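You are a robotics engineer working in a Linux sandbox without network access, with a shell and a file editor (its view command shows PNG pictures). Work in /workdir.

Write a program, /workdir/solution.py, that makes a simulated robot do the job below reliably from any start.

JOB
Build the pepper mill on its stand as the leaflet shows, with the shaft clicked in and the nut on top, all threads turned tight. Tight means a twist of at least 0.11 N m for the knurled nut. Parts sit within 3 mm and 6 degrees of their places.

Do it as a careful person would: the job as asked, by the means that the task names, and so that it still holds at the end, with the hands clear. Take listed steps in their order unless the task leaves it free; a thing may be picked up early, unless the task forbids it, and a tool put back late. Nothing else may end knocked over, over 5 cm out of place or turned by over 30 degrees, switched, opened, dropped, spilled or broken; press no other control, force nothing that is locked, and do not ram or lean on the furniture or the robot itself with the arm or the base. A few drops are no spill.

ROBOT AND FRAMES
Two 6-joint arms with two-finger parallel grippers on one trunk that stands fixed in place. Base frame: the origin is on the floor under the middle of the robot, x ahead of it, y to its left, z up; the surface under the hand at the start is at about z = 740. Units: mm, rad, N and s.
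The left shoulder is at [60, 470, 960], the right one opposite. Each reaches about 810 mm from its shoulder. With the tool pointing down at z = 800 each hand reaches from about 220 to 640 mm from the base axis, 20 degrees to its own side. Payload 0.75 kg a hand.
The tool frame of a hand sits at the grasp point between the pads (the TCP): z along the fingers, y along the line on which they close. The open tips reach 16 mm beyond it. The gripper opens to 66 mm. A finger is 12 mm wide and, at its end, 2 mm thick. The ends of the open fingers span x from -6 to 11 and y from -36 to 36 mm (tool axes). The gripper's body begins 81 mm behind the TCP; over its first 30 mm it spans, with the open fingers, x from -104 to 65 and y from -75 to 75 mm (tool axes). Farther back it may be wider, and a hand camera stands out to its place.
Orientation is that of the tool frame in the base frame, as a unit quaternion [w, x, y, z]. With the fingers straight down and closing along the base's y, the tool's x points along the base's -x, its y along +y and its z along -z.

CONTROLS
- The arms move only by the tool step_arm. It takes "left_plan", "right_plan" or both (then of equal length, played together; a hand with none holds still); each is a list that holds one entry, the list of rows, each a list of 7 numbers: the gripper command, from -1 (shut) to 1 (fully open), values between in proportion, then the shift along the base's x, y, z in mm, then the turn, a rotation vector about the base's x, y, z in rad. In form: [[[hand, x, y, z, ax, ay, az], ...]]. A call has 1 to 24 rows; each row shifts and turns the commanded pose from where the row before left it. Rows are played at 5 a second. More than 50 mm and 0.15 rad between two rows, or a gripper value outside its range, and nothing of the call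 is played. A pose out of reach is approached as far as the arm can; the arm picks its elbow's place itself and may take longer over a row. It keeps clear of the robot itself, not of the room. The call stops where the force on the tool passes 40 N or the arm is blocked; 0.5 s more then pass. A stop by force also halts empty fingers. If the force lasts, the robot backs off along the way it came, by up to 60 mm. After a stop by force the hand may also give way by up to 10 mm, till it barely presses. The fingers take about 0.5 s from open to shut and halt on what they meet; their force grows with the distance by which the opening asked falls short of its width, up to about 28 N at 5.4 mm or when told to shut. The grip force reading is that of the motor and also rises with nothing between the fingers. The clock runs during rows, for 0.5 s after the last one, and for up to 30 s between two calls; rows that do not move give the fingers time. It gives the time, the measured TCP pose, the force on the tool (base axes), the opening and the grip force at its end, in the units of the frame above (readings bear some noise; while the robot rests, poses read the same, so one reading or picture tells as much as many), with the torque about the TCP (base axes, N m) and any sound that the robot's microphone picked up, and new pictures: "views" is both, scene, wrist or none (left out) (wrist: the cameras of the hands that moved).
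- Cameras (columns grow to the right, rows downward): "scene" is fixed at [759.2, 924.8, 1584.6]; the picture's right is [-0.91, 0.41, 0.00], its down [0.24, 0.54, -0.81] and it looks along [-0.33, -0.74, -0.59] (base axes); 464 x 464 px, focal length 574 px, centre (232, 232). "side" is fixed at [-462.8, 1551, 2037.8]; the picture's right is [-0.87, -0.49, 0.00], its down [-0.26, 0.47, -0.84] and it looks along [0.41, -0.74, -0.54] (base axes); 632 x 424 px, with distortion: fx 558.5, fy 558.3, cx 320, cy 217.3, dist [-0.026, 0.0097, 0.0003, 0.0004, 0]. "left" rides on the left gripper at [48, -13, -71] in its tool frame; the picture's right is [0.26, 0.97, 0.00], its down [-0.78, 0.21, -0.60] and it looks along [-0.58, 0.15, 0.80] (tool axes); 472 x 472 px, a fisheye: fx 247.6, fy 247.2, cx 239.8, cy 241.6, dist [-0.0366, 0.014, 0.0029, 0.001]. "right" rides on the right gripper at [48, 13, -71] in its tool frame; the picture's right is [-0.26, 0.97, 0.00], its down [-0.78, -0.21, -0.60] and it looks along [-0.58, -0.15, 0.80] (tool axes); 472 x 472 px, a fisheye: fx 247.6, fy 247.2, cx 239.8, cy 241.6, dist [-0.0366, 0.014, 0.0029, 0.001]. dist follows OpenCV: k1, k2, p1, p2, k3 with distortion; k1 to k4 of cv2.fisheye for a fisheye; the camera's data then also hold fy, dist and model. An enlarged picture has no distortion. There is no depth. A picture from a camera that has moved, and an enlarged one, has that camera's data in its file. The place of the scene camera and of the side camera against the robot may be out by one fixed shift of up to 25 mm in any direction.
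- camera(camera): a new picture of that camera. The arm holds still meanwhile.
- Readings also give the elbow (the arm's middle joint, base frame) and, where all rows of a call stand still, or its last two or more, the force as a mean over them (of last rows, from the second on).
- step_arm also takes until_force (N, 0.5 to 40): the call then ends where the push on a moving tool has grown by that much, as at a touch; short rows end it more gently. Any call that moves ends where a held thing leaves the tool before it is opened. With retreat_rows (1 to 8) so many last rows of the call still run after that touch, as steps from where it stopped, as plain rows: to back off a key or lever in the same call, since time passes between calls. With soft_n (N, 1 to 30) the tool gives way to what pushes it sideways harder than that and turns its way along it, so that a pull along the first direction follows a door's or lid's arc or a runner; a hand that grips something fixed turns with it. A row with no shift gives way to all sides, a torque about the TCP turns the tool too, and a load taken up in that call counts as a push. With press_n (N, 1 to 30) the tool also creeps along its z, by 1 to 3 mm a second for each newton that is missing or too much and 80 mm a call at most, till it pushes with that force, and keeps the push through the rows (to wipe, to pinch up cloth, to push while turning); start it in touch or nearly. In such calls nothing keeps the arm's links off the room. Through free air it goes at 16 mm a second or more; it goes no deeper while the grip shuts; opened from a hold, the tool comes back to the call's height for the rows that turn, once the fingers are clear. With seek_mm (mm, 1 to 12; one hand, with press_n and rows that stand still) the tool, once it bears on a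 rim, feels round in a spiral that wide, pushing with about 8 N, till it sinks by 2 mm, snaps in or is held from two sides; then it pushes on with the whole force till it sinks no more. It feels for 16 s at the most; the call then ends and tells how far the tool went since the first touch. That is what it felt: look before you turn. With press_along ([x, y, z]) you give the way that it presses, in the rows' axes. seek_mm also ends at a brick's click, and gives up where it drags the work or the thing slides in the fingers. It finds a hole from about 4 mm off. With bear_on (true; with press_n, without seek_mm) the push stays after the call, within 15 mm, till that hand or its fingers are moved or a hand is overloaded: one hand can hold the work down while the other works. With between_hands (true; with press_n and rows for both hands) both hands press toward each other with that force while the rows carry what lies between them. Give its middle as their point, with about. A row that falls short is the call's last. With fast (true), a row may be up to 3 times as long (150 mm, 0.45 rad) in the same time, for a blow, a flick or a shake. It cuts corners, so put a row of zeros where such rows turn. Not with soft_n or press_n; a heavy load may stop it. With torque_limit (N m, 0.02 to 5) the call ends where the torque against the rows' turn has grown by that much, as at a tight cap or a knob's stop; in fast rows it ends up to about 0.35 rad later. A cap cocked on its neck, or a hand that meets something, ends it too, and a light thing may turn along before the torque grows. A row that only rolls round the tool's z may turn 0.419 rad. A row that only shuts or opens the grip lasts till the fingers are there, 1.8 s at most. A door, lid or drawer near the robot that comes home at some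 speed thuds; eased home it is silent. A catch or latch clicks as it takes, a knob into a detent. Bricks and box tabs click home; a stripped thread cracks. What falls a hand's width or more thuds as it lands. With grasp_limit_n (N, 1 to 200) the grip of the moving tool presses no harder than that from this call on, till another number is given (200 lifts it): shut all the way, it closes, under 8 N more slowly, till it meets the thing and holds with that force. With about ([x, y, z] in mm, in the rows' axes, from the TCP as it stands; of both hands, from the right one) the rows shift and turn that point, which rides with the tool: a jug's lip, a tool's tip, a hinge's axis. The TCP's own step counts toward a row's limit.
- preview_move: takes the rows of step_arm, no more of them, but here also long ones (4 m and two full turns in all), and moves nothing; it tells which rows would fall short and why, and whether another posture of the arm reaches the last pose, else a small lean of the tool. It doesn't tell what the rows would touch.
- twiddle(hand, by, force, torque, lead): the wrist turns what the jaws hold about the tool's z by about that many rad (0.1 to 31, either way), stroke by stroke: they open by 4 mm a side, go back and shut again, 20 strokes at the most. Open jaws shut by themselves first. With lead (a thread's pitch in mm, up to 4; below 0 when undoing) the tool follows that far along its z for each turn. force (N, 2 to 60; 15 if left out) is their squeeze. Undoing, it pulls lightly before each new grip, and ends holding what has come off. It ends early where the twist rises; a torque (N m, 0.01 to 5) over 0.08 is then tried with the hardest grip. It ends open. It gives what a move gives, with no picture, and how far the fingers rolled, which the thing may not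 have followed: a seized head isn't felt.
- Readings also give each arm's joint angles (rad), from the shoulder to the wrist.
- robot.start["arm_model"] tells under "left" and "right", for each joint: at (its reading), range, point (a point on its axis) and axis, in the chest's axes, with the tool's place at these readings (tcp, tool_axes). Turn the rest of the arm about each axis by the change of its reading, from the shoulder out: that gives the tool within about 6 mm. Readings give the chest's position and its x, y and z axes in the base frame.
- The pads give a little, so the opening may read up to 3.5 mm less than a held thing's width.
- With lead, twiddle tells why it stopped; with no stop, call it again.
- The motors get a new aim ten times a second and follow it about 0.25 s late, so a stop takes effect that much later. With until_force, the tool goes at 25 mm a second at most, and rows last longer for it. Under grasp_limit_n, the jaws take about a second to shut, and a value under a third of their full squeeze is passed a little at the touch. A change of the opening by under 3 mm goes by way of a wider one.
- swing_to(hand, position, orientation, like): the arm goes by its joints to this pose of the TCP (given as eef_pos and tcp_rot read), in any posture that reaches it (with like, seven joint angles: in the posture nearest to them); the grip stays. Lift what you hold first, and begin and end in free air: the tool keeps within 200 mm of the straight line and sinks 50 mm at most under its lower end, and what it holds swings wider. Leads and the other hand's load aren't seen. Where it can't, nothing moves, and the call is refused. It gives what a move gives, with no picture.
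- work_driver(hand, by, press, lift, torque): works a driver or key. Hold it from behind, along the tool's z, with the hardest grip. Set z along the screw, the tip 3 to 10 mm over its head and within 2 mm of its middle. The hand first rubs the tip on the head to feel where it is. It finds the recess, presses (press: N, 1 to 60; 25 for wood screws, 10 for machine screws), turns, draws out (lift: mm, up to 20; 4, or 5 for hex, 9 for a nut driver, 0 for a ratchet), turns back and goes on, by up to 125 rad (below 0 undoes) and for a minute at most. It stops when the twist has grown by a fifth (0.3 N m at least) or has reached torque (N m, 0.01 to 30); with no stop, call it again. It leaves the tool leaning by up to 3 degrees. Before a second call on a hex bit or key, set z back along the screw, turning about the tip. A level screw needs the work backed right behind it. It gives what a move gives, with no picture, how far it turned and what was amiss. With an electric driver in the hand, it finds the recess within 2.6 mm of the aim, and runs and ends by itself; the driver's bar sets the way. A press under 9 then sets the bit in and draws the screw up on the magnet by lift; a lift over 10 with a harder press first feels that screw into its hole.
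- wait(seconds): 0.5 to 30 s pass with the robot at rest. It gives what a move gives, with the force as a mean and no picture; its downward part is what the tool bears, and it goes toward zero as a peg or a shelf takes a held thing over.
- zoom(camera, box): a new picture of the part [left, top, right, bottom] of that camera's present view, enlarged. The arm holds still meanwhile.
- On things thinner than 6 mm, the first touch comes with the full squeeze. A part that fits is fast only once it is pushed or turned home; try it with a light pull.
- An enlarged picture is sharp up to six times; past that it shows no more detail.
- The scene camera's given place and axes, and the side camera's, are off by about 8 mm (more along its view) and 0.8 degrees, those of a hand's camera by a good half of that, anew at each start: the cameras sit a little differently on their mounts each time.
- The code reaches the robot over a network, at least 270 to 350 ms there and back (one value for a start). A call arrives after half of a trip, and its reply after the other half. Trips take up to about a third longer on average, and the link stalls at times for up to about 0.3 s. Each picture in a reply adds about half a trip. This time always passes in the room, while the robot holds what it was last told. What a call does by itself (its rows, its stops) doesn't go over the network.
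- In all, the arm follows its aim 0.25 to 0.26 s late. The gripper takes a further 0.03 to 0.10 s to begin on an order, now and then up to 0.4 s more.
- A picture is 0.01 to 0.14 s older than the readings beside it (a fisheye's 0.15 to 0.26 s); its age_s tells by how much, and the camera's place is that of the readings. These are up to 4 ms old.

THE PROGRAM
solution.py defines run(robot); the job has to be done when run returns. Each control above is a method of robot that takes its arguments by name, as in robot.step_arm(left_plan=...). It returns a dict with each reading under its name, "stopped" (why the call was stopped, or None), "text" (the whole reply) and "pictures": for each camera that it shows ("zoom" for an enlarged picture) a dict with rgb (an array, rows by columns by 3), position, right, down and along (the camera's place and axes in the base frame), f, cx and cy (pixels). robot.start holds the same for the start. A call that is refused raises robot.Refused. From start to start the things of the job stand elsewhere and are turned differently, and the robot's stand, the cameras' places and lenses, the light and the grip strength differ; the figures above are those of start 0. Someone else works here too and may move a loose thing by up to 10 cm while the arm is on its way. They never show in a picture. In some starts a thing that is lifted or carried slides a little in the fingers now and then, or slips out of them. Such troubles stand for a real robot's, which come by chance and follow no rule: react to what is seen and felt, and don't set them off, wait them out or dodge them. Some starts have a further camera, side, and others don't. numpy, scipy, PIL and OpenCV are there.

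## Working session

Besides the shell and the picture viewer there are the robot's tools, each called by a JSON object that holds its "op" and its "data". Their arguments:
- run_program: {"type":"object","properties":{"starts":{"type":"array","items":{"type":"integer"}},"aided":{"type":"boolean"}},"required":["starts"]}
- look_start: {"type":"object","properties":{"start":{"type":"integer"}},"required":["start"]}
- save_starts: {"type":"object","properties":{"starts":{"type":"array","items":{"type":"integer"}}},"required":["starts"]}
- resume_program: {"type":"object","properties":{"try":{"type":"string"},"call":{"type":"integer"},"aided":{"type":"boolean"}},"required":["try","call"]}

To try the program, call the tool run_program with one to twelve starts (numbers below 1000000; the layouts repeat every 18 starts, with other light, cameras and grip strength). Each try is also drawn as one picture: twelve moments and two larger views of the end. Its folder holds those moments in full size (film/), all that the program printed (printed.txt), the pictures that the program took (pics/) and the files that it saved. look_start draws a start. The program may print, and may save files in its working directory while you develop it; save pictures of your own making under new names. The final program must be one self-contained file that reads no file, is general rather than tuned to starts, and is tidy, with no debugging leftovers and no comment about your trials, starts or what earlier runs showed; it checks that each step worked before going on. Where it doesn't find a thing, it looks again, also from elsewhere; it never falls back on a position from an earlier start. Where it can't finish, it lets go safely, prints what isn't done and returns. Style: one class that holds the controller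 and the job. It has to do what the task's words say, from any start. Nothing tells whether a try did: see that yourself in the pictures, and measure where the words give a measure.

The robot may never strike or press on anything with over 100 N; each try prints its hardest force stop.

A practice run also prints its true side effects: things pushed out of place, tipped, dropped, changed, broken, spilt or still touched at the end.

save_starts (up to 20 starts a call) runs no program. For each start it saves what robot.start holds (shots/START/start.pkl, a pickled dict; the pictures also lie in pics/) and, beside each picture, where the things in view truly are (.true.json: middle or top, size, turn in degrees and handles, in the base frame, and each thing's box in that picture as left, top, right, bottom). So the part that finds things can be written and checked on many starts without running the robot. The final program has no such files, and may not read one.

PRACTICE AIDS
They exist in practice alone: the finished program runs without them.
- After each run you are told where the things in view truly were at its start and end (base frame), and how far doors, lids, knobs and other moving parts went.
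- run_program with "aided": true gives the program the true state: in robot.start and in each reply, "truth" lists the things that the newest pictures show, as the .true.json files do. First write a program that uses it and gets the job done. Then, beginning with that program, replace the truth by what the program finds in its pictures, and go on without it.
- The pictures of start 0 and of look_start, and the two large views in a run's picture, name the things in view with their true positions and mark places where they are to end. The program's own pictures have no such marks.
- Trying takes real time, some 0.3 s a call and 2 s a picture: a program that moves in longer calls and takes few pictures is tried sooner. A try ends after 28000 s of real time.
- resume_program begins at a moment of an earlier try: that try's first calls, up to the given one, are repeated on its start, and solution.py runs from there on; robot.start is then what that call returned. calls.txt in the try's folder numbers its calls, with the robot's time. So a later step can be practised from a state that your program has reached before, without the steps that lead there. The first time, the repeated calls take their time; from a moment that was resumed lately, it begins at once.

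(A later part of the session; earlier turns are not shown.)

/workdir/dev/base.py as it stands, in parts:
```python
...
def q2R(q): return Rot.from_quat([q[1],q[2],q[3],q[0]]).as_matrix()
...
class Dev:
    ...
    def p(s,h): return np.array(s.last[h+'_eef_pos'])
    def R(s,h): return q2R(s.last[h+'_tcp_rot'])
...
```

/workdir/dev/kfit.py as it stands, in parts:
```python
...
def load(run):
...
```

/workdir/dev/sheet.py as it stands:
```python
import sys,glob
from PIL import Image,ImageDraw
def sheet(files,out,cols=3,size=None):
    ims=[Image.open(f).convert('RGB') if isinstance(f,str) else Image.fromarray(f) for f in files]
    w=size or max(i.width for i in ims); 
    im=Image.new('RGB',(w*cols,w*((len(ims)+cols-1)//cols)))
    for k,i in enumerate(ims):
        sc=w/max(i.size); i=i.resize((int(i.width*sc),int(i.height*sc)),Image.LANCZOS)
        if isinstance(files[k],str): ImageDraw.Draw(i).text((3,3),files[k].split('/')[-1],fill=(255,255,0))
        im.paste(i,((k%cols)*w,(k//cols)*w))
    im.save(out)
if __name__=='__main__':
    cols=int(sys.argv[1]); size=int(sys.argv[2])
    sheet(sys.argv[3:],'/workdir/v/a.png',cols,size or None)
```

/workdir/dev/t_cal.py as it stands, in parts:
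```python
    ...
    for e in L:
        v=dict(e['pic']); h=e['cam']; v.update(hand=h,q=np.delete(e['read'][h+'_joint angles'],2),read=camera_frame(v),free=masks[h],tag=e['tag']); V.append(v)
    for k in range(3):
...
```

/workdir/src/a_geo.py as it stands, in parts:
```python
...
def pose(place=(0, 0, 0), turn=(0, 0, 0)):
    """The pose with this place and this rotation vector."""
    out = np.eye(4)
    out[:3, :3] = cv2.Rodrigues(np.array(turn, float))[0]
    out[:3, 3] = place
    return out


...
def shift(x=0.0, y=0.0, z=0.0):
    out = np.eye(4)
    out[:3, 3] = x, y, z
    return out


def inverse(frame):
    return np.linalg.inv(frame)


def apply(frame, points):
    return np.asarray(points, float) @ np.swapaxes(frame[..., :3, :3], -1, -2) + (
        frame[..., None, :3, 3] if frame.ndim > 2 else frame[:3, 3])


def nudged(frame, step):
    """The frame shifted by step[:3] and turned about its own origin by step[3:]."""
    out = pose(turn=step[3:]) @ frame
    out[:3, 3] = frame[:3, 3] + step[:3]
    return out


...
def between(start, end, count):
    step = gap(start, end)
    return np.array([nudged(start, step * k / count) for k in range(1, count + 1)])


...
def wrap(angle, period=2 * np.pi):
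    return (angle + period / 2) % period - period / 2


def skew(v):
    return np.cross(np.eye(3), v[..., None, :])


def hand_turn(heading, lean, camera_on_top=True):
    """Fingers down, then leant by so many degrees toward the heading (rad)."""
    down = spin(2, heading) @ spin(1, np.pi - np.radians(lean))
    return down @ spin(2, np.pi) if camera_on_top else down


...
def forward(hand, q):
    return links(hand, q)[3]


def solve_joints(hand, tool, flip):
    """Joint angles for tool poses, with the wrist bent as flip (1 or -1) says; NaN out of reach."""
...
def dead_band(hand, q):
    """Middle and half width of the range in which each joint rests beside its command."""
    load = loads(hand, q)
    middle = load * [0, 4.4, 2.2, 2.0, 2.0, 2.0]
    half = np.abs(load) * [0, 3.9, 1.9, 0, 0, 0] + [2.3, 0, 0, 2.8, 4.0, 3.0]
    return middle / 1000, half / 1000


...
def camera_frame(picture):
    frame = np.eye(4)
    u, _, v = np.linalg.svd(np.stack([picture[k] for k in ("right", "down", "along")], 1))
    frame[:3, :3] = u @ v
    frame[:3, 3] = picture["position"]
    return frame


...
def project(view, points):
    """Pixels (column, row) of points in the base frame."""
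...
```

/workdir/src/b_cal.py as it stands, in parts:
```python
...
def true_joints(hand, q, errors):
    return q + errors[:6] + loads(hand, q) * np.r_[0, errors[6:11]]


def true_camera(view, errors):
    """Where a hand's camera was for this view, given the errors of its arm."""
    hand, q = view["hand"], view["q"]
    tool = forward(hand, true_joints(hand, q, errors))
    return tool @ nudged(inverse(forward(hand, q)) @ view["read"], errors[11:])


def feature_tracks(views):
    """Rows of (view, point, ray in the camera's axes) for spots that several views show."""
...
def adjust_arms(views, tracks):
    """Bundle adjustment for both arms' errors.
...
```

```bash
cd /workdir; python3 - <<'EOF'
import pickle,glob,numpy as np,json
import sys; sys.path.insert(0,'dev')
from base import *
from sheet import sheet
ims=[]
for s in [0,18,1,19,37,56,101,202,333,1004,5005,77777,123456,999999]:
    d=pickle.load(open(f'shots/{s}/start.pkl','rb')); P=d['pictures']; p=P['right']; R=q2R(d['right_tcp_rot'])
    th={t['name']:t for f in glob.glob(f'shots/{s}/pics/*.true.json') for t in json.load(open(f))['things']}
    print(s,s%18,d['right_eef_pos'],list(P),round(p['f']),p['rgb'].shape,p.get('model'),np.round(R.T@(p['position']-d['right_eef_pos'])),np.round(R.T@p['along'],2),th['mill stand']['centre'],th['mill shaft']['centre'],th['mill shaft']['tilt'],P['scene']['position'])
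    if s>1: ims.append(p['rgb'])
sheet(ims,'v/a.png',4,350)
EOF
```

```text
0 0 [343.2, -239.5, 1044.0] ['scene', 'right', 'left', 'side'] 248 (472, 472, 3) fisheye [ 48.  13. -71.] [-0.58 -0.15  0.8 ] [557.0, -150.0, 751.0] [554.0, -305.0, 850.0] 0 [ 759.2  924.8 1584.6]
18 0 [313.6, -165.0, 1081.1] ['scene', 'right', 'left', 'side'] 248 (472, 472, 3) fisheye [ 48.  13. -71.] [-0.58 -0.15  0.8 ] [557.0, -150.0, 751.0] [554.0, -305.0, 850.0] 0 [ 183.2  618.6 1455.9]
1 1 [437.9, -290.9, 992.6] ['scene', 'right', 'left', 'side'] 248 (472, 472, 3) fisheye [ 47.  13. -71.] [-0.58 -0.15  0.8 ] [379.0, -143.0, 751.0] [310.0, -464.0, 850.0] 0 [ 469.6 -740.1 1467.4]
19 1 [313.0, -166.1, 1044.2] ['scene', 'right', 'left', 'side'] 248 (472, 472, 3) fisheye [ 48.  12. -71.] [-0.58 -0.15  0.8 ] [379.0, -143.0, 751.0] [310.0, -464.0, 850.0] 0 [ 366.6 -814.3 1357. ]
37 1 [315.6, -162.0, 1050.1] ['scene', 'right', 'left', 'side'] 248 (472, 472, 3) fisheye [ 48.  13. -71.] [-0.58 -0.15  0.8 ] [379.0, -143.0, 751.0] [310.0, -464.0, 850.0] 0 [ 326.4 -808.1 1362.2]
56 2 [378.3, -178.5, 1008.9] ['scene', 'right', 'left', 'side'] 248 (472, 472, 3) fisheye [ 48.  13. -71.] [-0.58 -0.15  0.8 ] [520.0, -49.0, 751.0] [422.0, -556.0, 850.0] 0 [ 852.5  541.3 1592. ]
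101 11 [345.5, -76.7, 1009.4] ['scene', 'right', 'left', 'side'] 248 (472, 472, 3) fisheye [ 49.  13. -71.] [-0.58 -0.15  0.8 ] [439.0, 19.0, 751.0] [479.0, -140.0, 850.0] 0 [ -46.6 -369.7 1739.3]
202 4 [337.7, -104.2, 977.6] ['scene', 'right', 'left', 'side'] 248 (472, 472, 3) fisheye [ 48.  13. -71.] [-0.58 -0.16  0.8 ] [505.0, 27.0, 751.0] [586.0, -110.0, 850.0] 0 [-149.6  593.1 1914.2]
333 9 [345.2, -79.1, 1021.7] ['scene', 'right', 'left', 'side'] 248 (472, 472, 3) fisheye [ 48.  13. -71.] [-0.58 -0.15  0.8 ] [356.0, -65.0, 751.0] [587.0, -365.0, 850.0] 0 [-183.6  548.  1920.8]
1004 14 [347.8, -66.5, 994.0] ['scene', 'right', 'left', 'side'] 248 (472, 472, 3) fisheye [ 48.  12. -71.] [-0.58 -0.15  0.8 ] [371.0, 41.0, 751.0] [313.0, -209.0, 850.0] 0 [  27.   755.7 1881.7]
5005 1 [317.5, -157.4, 1080.8] ['scene', 'right', 'left', 'side'] 248 (472, 472, 3) fisheye [ 48.  12. -71.] [-0.58 -0.15  0.8 ] [379.0, -143.0, 751.0] [310.0, -463.0, 850.0] 0 [ 291.1 -750.2 1443.2]
77777 17 [352.8, -26.0, 955.8] ['scene', 'right', 'left', 'side'] 248 (472, 472, 3) fisheye [ 48.  13. -71.] [-0.58 -0.15  0.8 ] [471.0, 14.0, 751.0] [334.0, -148.0, 850.0] 0 [ 744.1 -416.4 1725. ]
123456 12 [265.3, -117.2, 1087.4] ['scene', 'right', 'left', 'side'] 248 (472, 472, 3) fisheye [ 48.  12. -71.] [-0.58 -0.15  0.8 ] [553.0, 77.0, 751.0] [556.0, -404.0, 850.0] 0 [ 226.5 -542.3 1643. ]
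999999 9 [279.1, -79.2, 1080.5] ['scene', 'right', 'left', 'side'] 248 (472, 472, 3) fisheye [ 49.  12. -71.] [-0.58 -0.15  0.8 ] [356.0, -65.0, 751.0] [587.0, -365.0, 850.0] 0 [ 279.5 -663.1 1624.7]
```

View /workdir/v/a.png

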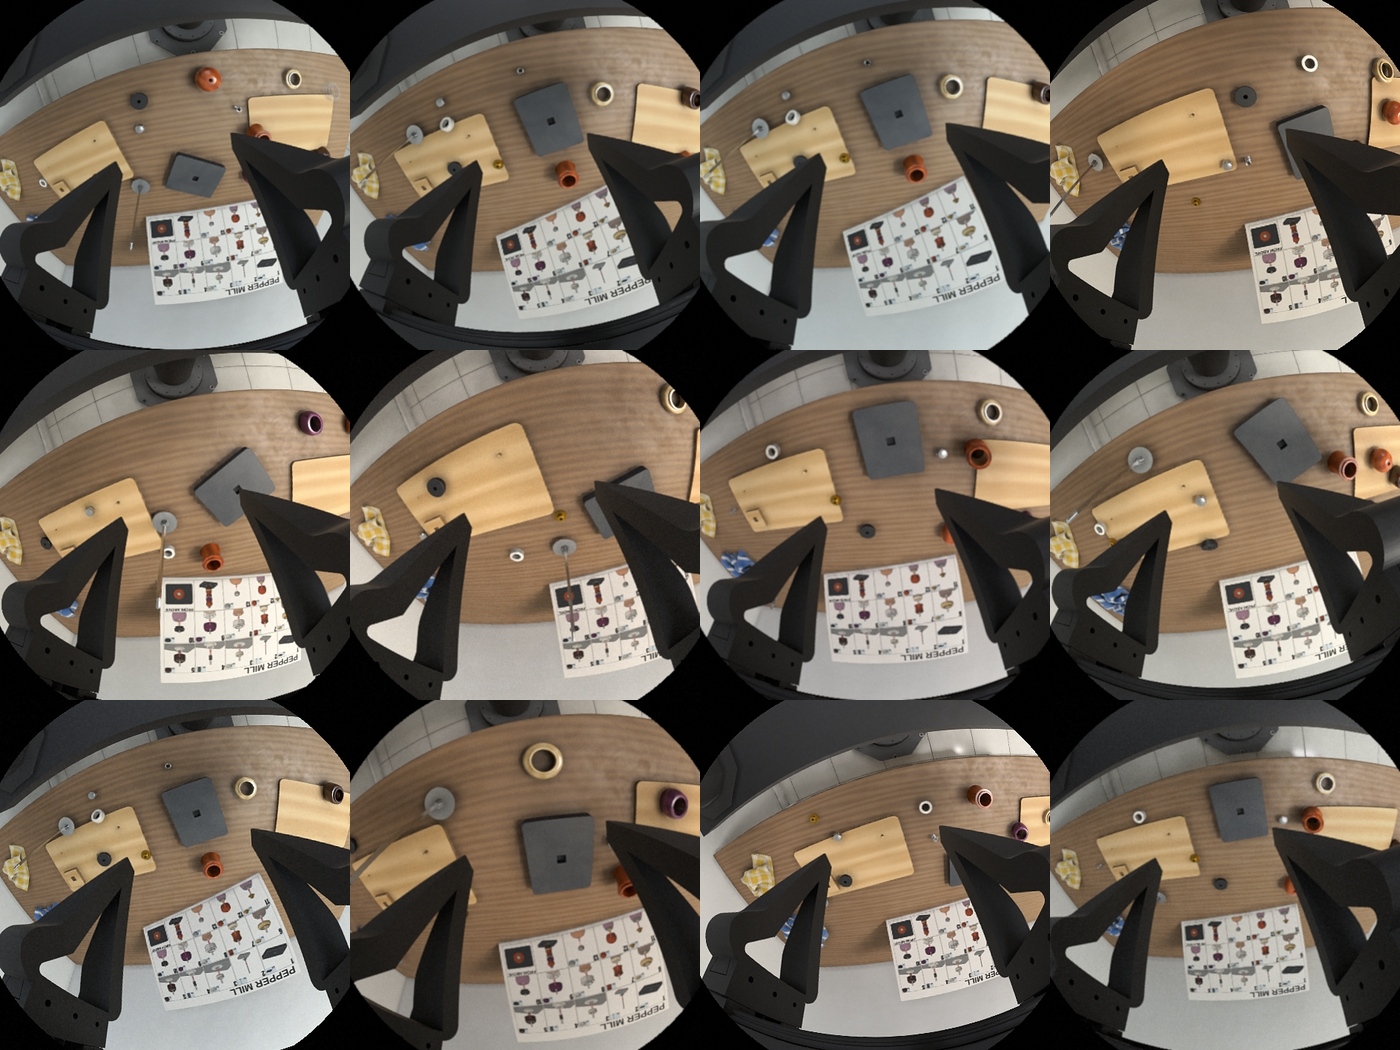

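```bash
cd /workdir; cat > dev/lib.py <<'EOF'
import sys,pickle,time,glob,os,json
sys.path.insert(0,'/workdir/dev')
for _f in sorted(glob.glob('/workdir/src/*.py')): pass
exec(compile(''.join(open(_f).read() for _f in sorted(glob.glob('/workdir/src/*.py'))),'/workdir/mill.py','exec'))
open('/workdir/mill.py','w').write(''.join(open(_f).read() for _f in sorted(glob.glob('/workdir/src/*.py'))))
from sheet import sheet
np.set_printoptions(precision=2,suppress=True,linewidth=200)
EOF
cat > dev/tour.py <<'EOF'
from lib import *
rng=np.random.default_rng(0)
L=pickle.load(open('runs/005_start9/log.pkl','rb')); X=pickle.load(open('runs/005_start9/ba.pkl','rb'))['X']; X=X[rng.permutation(len(X))[:260]]
HP=np.array([[x,y,16] for x in(-6,11) for y in(-36,36)]+[[x,y,-81] for x in(-25,28) for y in(-75,75)]+[[-104,y,z] for y in(-22,22) for z in(-92,-125)]+[[65,y,-78] for y in(-25,25)],float)
base={};mask={}
for h in HANDS:
    e=[e for e in L if e['cam']==h]; g=np.array([cv2.cvtColor(a['pic']['rgb'],cv2.COLOR_RGB2GRAY) for a in e]); mask[h]=np.percentile(g,85,axis=0)>105
    e=e[0]; base[h]=(e['pic'],inverse(forward(h,np.delete(e['read'][h+'_joint angles'],2)))@camera_frame(e['pic']))
def view(h,q):
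    v=dict(base[h][0]); v.update(hand=h,q=q,read=forward(h,q)@base[h][1]); v['frame']=v['read']; return v
def slopes(v):
    S=np.zeros((6,34)); o=HANDS.index(v['hand'])*17
    for k,c in enumerate(np.diag(ERROR_SPREAD)*.01): S[:,o+k]=gap(v['read'],true_camera(v,c))*100
    return S
def blocks(q):
    A=np.zeros((len(X),3,3));B=np.zeros((len(X),3,34));C=np.zeros((34,34));n=0
    for h in HANDS:
        v=view(h,q); u=np.round(project(v,X)).astype(int); ok=(u>5).all(1)&(u<466).all(1); ok[ok]=mask[h][u[ok,1],u[ok,0]]
        d=X-v['read'][:3,3]; l=np.linalg.norm(d,axis=1); d/=l[:,None]; P=(np.eye(3)-d[:,:,None]*d[:,None,:])/l[:,None,None]; S=slopes(v)
        J=(-P@S[:3]+skew(d)@S[3:])*ok[:,None,None]/.004; P=P*ok[:,None,None]/.004
        A+=P@P;B+=P@J;C+=J.reshape(-1,34).T@J.reshape(-1,34)
    return A,B,C
def sample_q(zs,leans,top,h='right'):
    while 1:
        T=hand_turn(np.radians(rng.uniform(-60,120)),rng.uniform(*leans),top); T[:3,3]=rng.uniform(300,560),rng.uniform(-560,20),rng.uniform(*zs)
        q=solve_joints(h,T,1)
        if np.all(q>JOINT_LOW+.25) and np.all(q<JOINT_HIGH-.25) and q[4]>.4 and .6<q[2]<2.5: return q,T
W=[slopes(view(h,sample_q((760,980),(45,50),True)[0])) for h in HANDS for _ in range(20)]; W=np.concatenate([w*np.array([1,1,1,150,150,150])[:,None] for w in W])
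cands=[]
while len(cands)<160:
    top=len(cands)%2==0; q,T=sample_q((1030,1160),(15,55) if top else(-20,25),top); q=np.round(q,2)
    if apply(T,HP)[:,2].min()>1025: cands.append((q,T,blocks(q)))
def safe(a,b):
    T=forward('right',np.linspace(a,b,12)); P=apply(T,HP); return P[...,2].min()>1015 and P[...,0].max()<640
D=np.array([[np.abs(a[0]-b[0]).max()+0.3*np.abs(a[0]-b[0]).sum()+(0 if safe(a[0],b[0]) else 20) for a in cands] for b in cands])
park=np.round(solve_joints('right',shift(300,-480,1100)@hand_turn(0,0,False),1),2); print('park',park)
D0=np.array([np.abs(a[0]-park).max()+0.3*np.abs(a[0]-park).sum()+(0 if safe(a[0],park) else 20) for a in cands])
def score(I):
    A,B,C=[sum(cands[i][2][k] for i in I) for k in range(3)]
    H=C-B.reshape(-1,34).T@(np.linalg.inv(A+1e-8*np.eye(3))@B).reshape(-1,34)+np.eye(34)
    e=np.sqrt(np.einsum('ij,jk,ik->',W,np.linalg.inv(H),W)/40); t=D0[I[0]]+D0[I[-1]]+sum(D[a,b] for a,b in zip(I,I[1:]))
    ys=np.sort(np.r_[-620,[cands[i][1][1,3] for i in I],60])
    return e+0.02*t+0.002*np.diff(ys).max(),e,t
I=list(range(11)); best=score(I)
for it in range(9000):
    J=I[:]; a,b=sorted(rng.integers(11,size=2))
    if rng.random()<.6: J[a]=rng.integers(len(cands))
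    else: J[a:b+1]=J[a:b+1][::-1]
    if len(set(J))<11: continue
    s=score(J)
    if s[0]<best[0]+0.02*(1-it/8000)*rng.random(): I,best=J,s
print(best)
for i in I: print(cands[i][0].tolist(),cands[i][1][:3,3].round(),(cands[i][1]@base['right'][1])[:3,2])
EOF
time python3 dev/tour.py
```

```text
park [-0.04 -0.38  1.82  0.    1.7  -0.04]
(np.float64(1.1780812433446257), np.float64(0.6544751772478886), np.float64(16.656))
[-0.61, -0.14, 1.78, 0.68, 1.46, 1.59] [ 399. -555. 1088.] [-0.08  0.14 -0.99]
[0.25, -0.04, 1.92, 0.82, 0.53, 2.11] [ 504. -281. 1056.] [ 0.13  0.32 -0.94]
[0.49, 0.27, 1.35, 0.52, 1.12, 2.16] [ 475. -149. 1057.] [-0.15  0.05 -0.99]
[0.83, 0.31, 1.28, 0.47, 1.23, 2.12] [ 342.  -35. 1049.] [-0.14 -0.1  -0.99]
[0.29, 0.16, 1.27, 0.87, 1.68, 1.66] [ 401. -212. 1158.] [-0.22  0.17 -0.96]
[0.81, -0.02, 1.43, -0.11, 1.34, 0.26] [ 369. -177. 1129.] [ 0.81  0.31 -0.5 ]
[0.92, 0.23, 1.23, 0.08, 1.61, -0.88] [ 311. -110. 1072.] [-0.    0.68 -0.74]
[1.08, 0.38, 1.23, -0.75, 1.8, -1.29] [ 373. -165. 1066.] [ 0.22 -0.02 -0.98]
[0.56, 0.19, 1.35, -0.34, 1.65, -1.44] [ 437. -310. 1064.] [ 0.03  0.32 -0.95]
[0.18, -0.23, 1.76, -0.2, 1.73, -1.03] [ 329. -459. 1083.] [ 0.28  0.3  -0.91]
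[0.18, -0.06, 1.52, 0.04, 1.6, -0.48] [ 409. -398. 1097.] [ 0.61  0.28 -0.74]
real	0m12.301s
user	0m13.931s
sys	0m0.376s
```

```bash
cd /workdir; cat > src/m_ctl.py <<'EOF'
# ------------------------------------------------------------------ the controller and the job

PARK = np.array([-0.04, -0.38, 1.82, 0.0, 1.7, -0.04])
TOUR = np.array([
    [-0.61, -0.14, 1.78, 0.68, 1.46, 1.59], [0.25, -0.04, 1.92, 0.82, 0.53, 2.11],
    [0.49, 0.27, 1.35, 0.52, 1.12, 2.16], [0.83, 0.31, 1.28, 0.47, 1.23, 2.12],
    [0.29, 0.16, 1.27, 0.87, 1.68, 1.66], [0.81, -0.02, 1.43, -0.11, 1.34, 0.26],
    [0.92, 0.23, 1.23, 0.08, 1.61, -0.88], [1.08, 0.38, 1.23, -0.75, 1.8, -1.29],
    [0.56, 0.19, 1.35, -0.34, 1.65, -1.44], [0.18, -0.23, 1.76, -0.2, 1.73, -1.03],
    [0.18, -0.06, 1.52, 0.04, 1.6, -0.48]])


class Trouble(Exception):
    """A step did not work."""


class PepperMill:
    """Drives both arms, looks for the parts and builds the mill."""

    def __init__(self, robot):
        self.robot = robot
        self.reading = robot.start
        self.errors = {h: np.zeros(len(ERROR_SPREAD)) for h in HANDS}
        self.pads = {h: np.eye(4) for h in HANDS}
        self.aim = {h: self.read_tool(h) for h in HANDS}
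        self.drift = {h: np.zeros((2, 6)) for h in HANDS}
        self.grip = {h: 1.0 for h in HANDS}
        self.lens = {h: robot.start["pictures"][h] for h in HANDS}
        self.mount = {h: inverse(self.read_tool(h)) @ camera_frame(self.lens[h]) for h in HANDS}

    # -------------------------------------------------------------- readings

    def call(self, control, **arguments):
        reply = getattr(self.robot, control)(**arguments)
        if "left_eef_pos" in reply:
            self.reading = reply
        return reply

    def joints(self, hand):
        return np.delete(self.reading[hand + "_joint angles"], 2)

    def read_tool(self, hand):
        turn = Rotation.from_quat(np.roll(self.reading[hand + "_tcp_rot"], -1))
        return pose(self.reading[hand + "_eef_pos"], turn.as_rotvec())

    def opening(self, hand):
        return self.reading[hand + "_opening"]

    def tool_at(self, hand, q):
        """Where the fingers truly are when the joints read q."""
        return forward(hand, true_joints(hand, q, self.errors[hand])) @ self.pads[hand]

    def tool(self, hand):
        q, pads = self.joints(hand), self.pads[hand]
        return self.tool_at(hand, q) @ inverse(pads) @ inverse(forward(hand, q)) @ self.read_tool(hand) @ pads

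    def joints_for(self, hand, tool, flip=None):
        """The joint readings at which the fingers truly are at these poses."""
        flip = flip or (1 if self.joints(hand)[4] > 0 else -1)
        true = solve_joints(hand, tool @ inverse(self.pads[hand]), flip)
        return 2 * true - true_joints(hand, true, self.errors[hand])

    # -------------------------------------------------------------- moving

    def play(self, hand, aims, **options):
        """Commands these poses, one a row. Gives why the arm stopped short, if it did."""
        rows = []
        for aim in aims:
            step = gap(self.aim[hand], aim)
            count = int(max(np.linalg.norm(step[:3]) / 48, np.linalg.norm(step[3:]) / 0.145)) + 1
            rows += [[self.grip[hand], *(step / count).tolist()]] * count
            self.aim[hand] = aim
        for first in range(0, len(rows), 24):
            reply = self.call("step_arm", **{hand + "_plan": [rows[first:first + 24]]}, **options)
            if reply["stopped"]:
                self.aim[hand] = self.read_tool(hand)
                return reply["stopped"]
        return None

    def follow(self, hand, tools, free=True):
        """Leads the fingers through these poses, making up for each joint's sag and friction."""
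        here = self.joints_for(hand, self.tool(hand))
        path = self.joints_for(hand, np.asarray(tools))
        if not np.isfinite(path).all():
            raise Trouble("a pose is out of reach")
        read = solve_joints(hand, self.read_tool(hand), np.sign(here[4]))
        path = read + wrap(np.vstack([here, path]) - here)
        way = np.clip(np.diff(path, axis=0) / 0.0008, -1, 1)
        way = np.vstack([way[:1], way])
        middle, half = dead_band(hand, path)
        drift = self.drift[hand]
        command = path - middle + way * half - (drift[0] * (1 - way) + drift[1] * (1 + way)) / 2
        stopped = self.play(hand, forward(hand, command[0 if len(tools) > 1 else 1:]))
        if free and not stopped:
            miss = wrap(self.joints_for(hand, self.tool(hand)) - here - (path[-1] - read))
            drift += 0.6 * np.clip(miss, -0.015, 0.015) * np.maximum([-way[-1], way[-1]], 0)
        return stopped

    def line(self, hand, goal, stride=14.0, free=True):
        start = self.tool(hand)
        step = gap(start, goal)
        count = int(max(np.linalg.norm(step[:3]), 150 * np.linalg.norm(step[3:])) / stride) + 1
        return self.follow(hand, between(start, goal, count), free)

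    def settle(self, hand, goal, within=0.8, point=(0, 0, 0), tries=7):
        """Closes in on the goal till the point (in the tool's frame) is within so many mm."""
        for _ in range(tries):
            tool = self.tool(hand)
            miss = (apply(goal, point) - apply(tool, point)) * [1, 1, 0.6]
            if np.linalg.norm(miss) < within and np.linalg.norm(gap(tool, goal)[3:]) < 0.012:
                return True
            if self.line(hand, goal):
                break
        return False

    def swing(self, hand, q):
        """Goes straight by the joints to these readings."""
        start = self.joints(hand)
        count = int(np.abs((q - start) * [1.6, 1.6, 1.2, 0.7, 0.8, 0.4]).max()) + 1
        for leg in np.linspace(start, q, count + 1)[1:]:
            middle, half = dead_band(hand, leg)
            leg = leg - middle + half * np.clip((q - start) / 0.03, -1, 1)
            aim = forward(hand, leg)
            reply = self.call("swing_to", hand=hand, position=aim[:3, 3].tolist(),
                              orientation=np.roll(Rotation.from_matrix(aim[:3, :3]).as_quat(), 1).tolist(),
                              like=np.insert(leg, 2, 0).tolist())
            self.aim[hand] = self.read_tool(hand) if reply["stopped"] else aim
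            if reply["stopped"]:
                return reply["stopped"]
        self.drift[hand] *= 0.5
        return None

    def set_jaws(self, hand, opening, **options):
        self.grip[hand] = float(np.clip(2 * opening / MAX_OPENING - 1, -1, 1))
        self.play(hand, [self.aim[hand]] * 2, **options)
        return self.opening(hand)

    # -------------------------------------------------------------- looking

    def register(self, view):
        """Gives a view the true place of its camera and of its hand."""
        hand, q = view["hand"], view["q"]
        view["frame"] = true_camera(view, self.errors[hand])
        view["tool"] = view["frame"] @ inverse(self.eye(hand))
        return view

    def eye(self, hand):
        """The camera's pose in the frame of the fingers."""
        return inverse(self.pads[hand]) @ nudged(self.mount[hand], self.errors[hand][11:])

    def look(self, hand, points=None, margin=0.0):
        """A picture from this hand; enlarged to these points and so many mm round them, if given."""
        if points is None:
            view = dict(self.call("camera", camera=hand)["pictures"][hand])
        else:
            lens = dict(self.lens[hand], frame=self.tool(hand) @ self.eye(hand))
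            points = np.reshape(points, (-1, 3))
            around = (points[:, None] + margin * np.vstack([np.eye(3), -np.eye(3)])).reshape(-1, 3)
            pixels = project(lens, around)
            size = lens["rgb"].shape[0]
            half = np.clip(np.ptp(pixels, axis=0).max() / 2, 36, 150)
            middle = np.clip((pixels.min(0) + pixels.max(0)) / 2, half, size - half)
            box = [int(round(v)) for v in (*(middle - half), *(middle + half))]
            view = dict(self.call("zoom", camera=hand, box=box)["pictures"]["zoom"])
        view.update(hand=hand, q=self.joints(hand), read=camera_frame(view), opening=self.opening(hand))
        return self.register(view)

EOF
cat > dev/devrun.py <<'EOF'
from lib import *
class Dev(PepperMill):
    def __init__(s,robot):
        s.log=[]; s.truth={t['name']:t for t in robot.start.get('truth',[])}; s.out=open('log.txt','w',buffering=1); s.t0=time.time(); s.n=0
        super().__init__(robot)
    def say(s,*a): print('[%d %.0fs]'%(s.n,s.reading['time_s']),*a,file=s.out)
    def call(s,control,**kw):
        r=super().call(control,**kw); s.n+=1
        for t in r.get('truth',[]) or []: s.truth[t['name']]=t
        if r.get('stopped'): s.say('STOPPED',control,r['stopped'])
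        if 'left_eef_pos' in r:
            extra=[l for l in r['text'].split('\n') if not l.startswith(('left_','right_','time_s','chest','left joints','right joints'))]
            if extra: s.say(control,extra)
        return r
    def look(s,*a,**kw):
        v=super().look(*a,**kw); v['truth']=dict(s.truth); v['n']=s.n; s.log.append(v); return v
    def dump(s):
        pickle.dump(dict(views=s.log,errors=s.errors,pads=s.pads,mount=s.mount),open('log.pkl','wb')); s.say('real',time.time()-s.t0,'cpu',time.process_time())
    def state(s):
        return {k:v for k,v in s.__dict__.items() if k not in('robot','out','log','t0','reading')}
    def checkpoint(s,name):
        pickle.dump(s.state(),open(name+'.ck','wb')); s.say('CHECKPOINT',name)
    def restore(s,path):
        s.__dict__.update(pickle.load(open(path,'rb')))
    def T(s,name): return np.array(s.truth[name]['centre'])
    def where(s,h,tag='',goal=None):
        t=s.tool(h); r=s.reading
        s.say(tag,h,t[:3,3].round(1),'' if goal is None else (gap(goal,t)*[1,1,1,57.3,57.3,57.3]).round(1),'F',r[h+'_force'],'M',r[h+'_torque'],'o',r[h+'_opening'],r[h+'_grip_force'])
EOF
cat > solution.py <<'EOF'
import sys; sys.path.insert(0,'/workdir/dev')
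from devrun import *
def run(robot):
    d=Dev(robot)
    try:
        for h in HANDS:
            a=d.aim[h].copy(); a[2,3]=max(a[2,3],1050); d.play(h,[a]); d.swing(h,PARK)
        V=[]
        for h in HANDS:
            own=[]
            for q in TOUR: d.swing(h,q); own.append(d.look(h))
            d.swing(h,PARK)
            g=np.array([cv2.cvtColor(v['rgb'],cv2.COLOR_RGB2GRAY) for v in own])
            for v in own: v['free']=cv2.erode((np.percentile(g,85,axis=0)>105).astype(np.uint8),np.ones((9,9)))
            V+=own
        d.errors,cov,P,cnt=adjust_arms(V,feature_tracks(V)); d.say(cnt)
        for v in V: d.register(v)
        d.checkpoint('cal')
        # survey zooms
        for h in HANDS:
            s=SIDE[h]
            for x,y,hd,ln,top,aims in((480,-520,0,0,False,[(450,-560)]),(470,-330,0,5,False,[(450,-300)]),(400,-150,60,25,True,[(450,-50)])):
                T=shift(x,s*y,1110)@hand_turn(np.radians(hd*s),ln,top); q=d.joints_for(h,T,1); d.say(h,q)
                if not np.isfinite(q).all(): continue
                d.swing(h,q)
                for ax,ay in aims: d.look(h,[ax,s*ay,745],200)
            d.swing(h,PARK)
        d.checkpoint('survey')
    finally: d.dump()
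EOF
```

```text
(no output)
```

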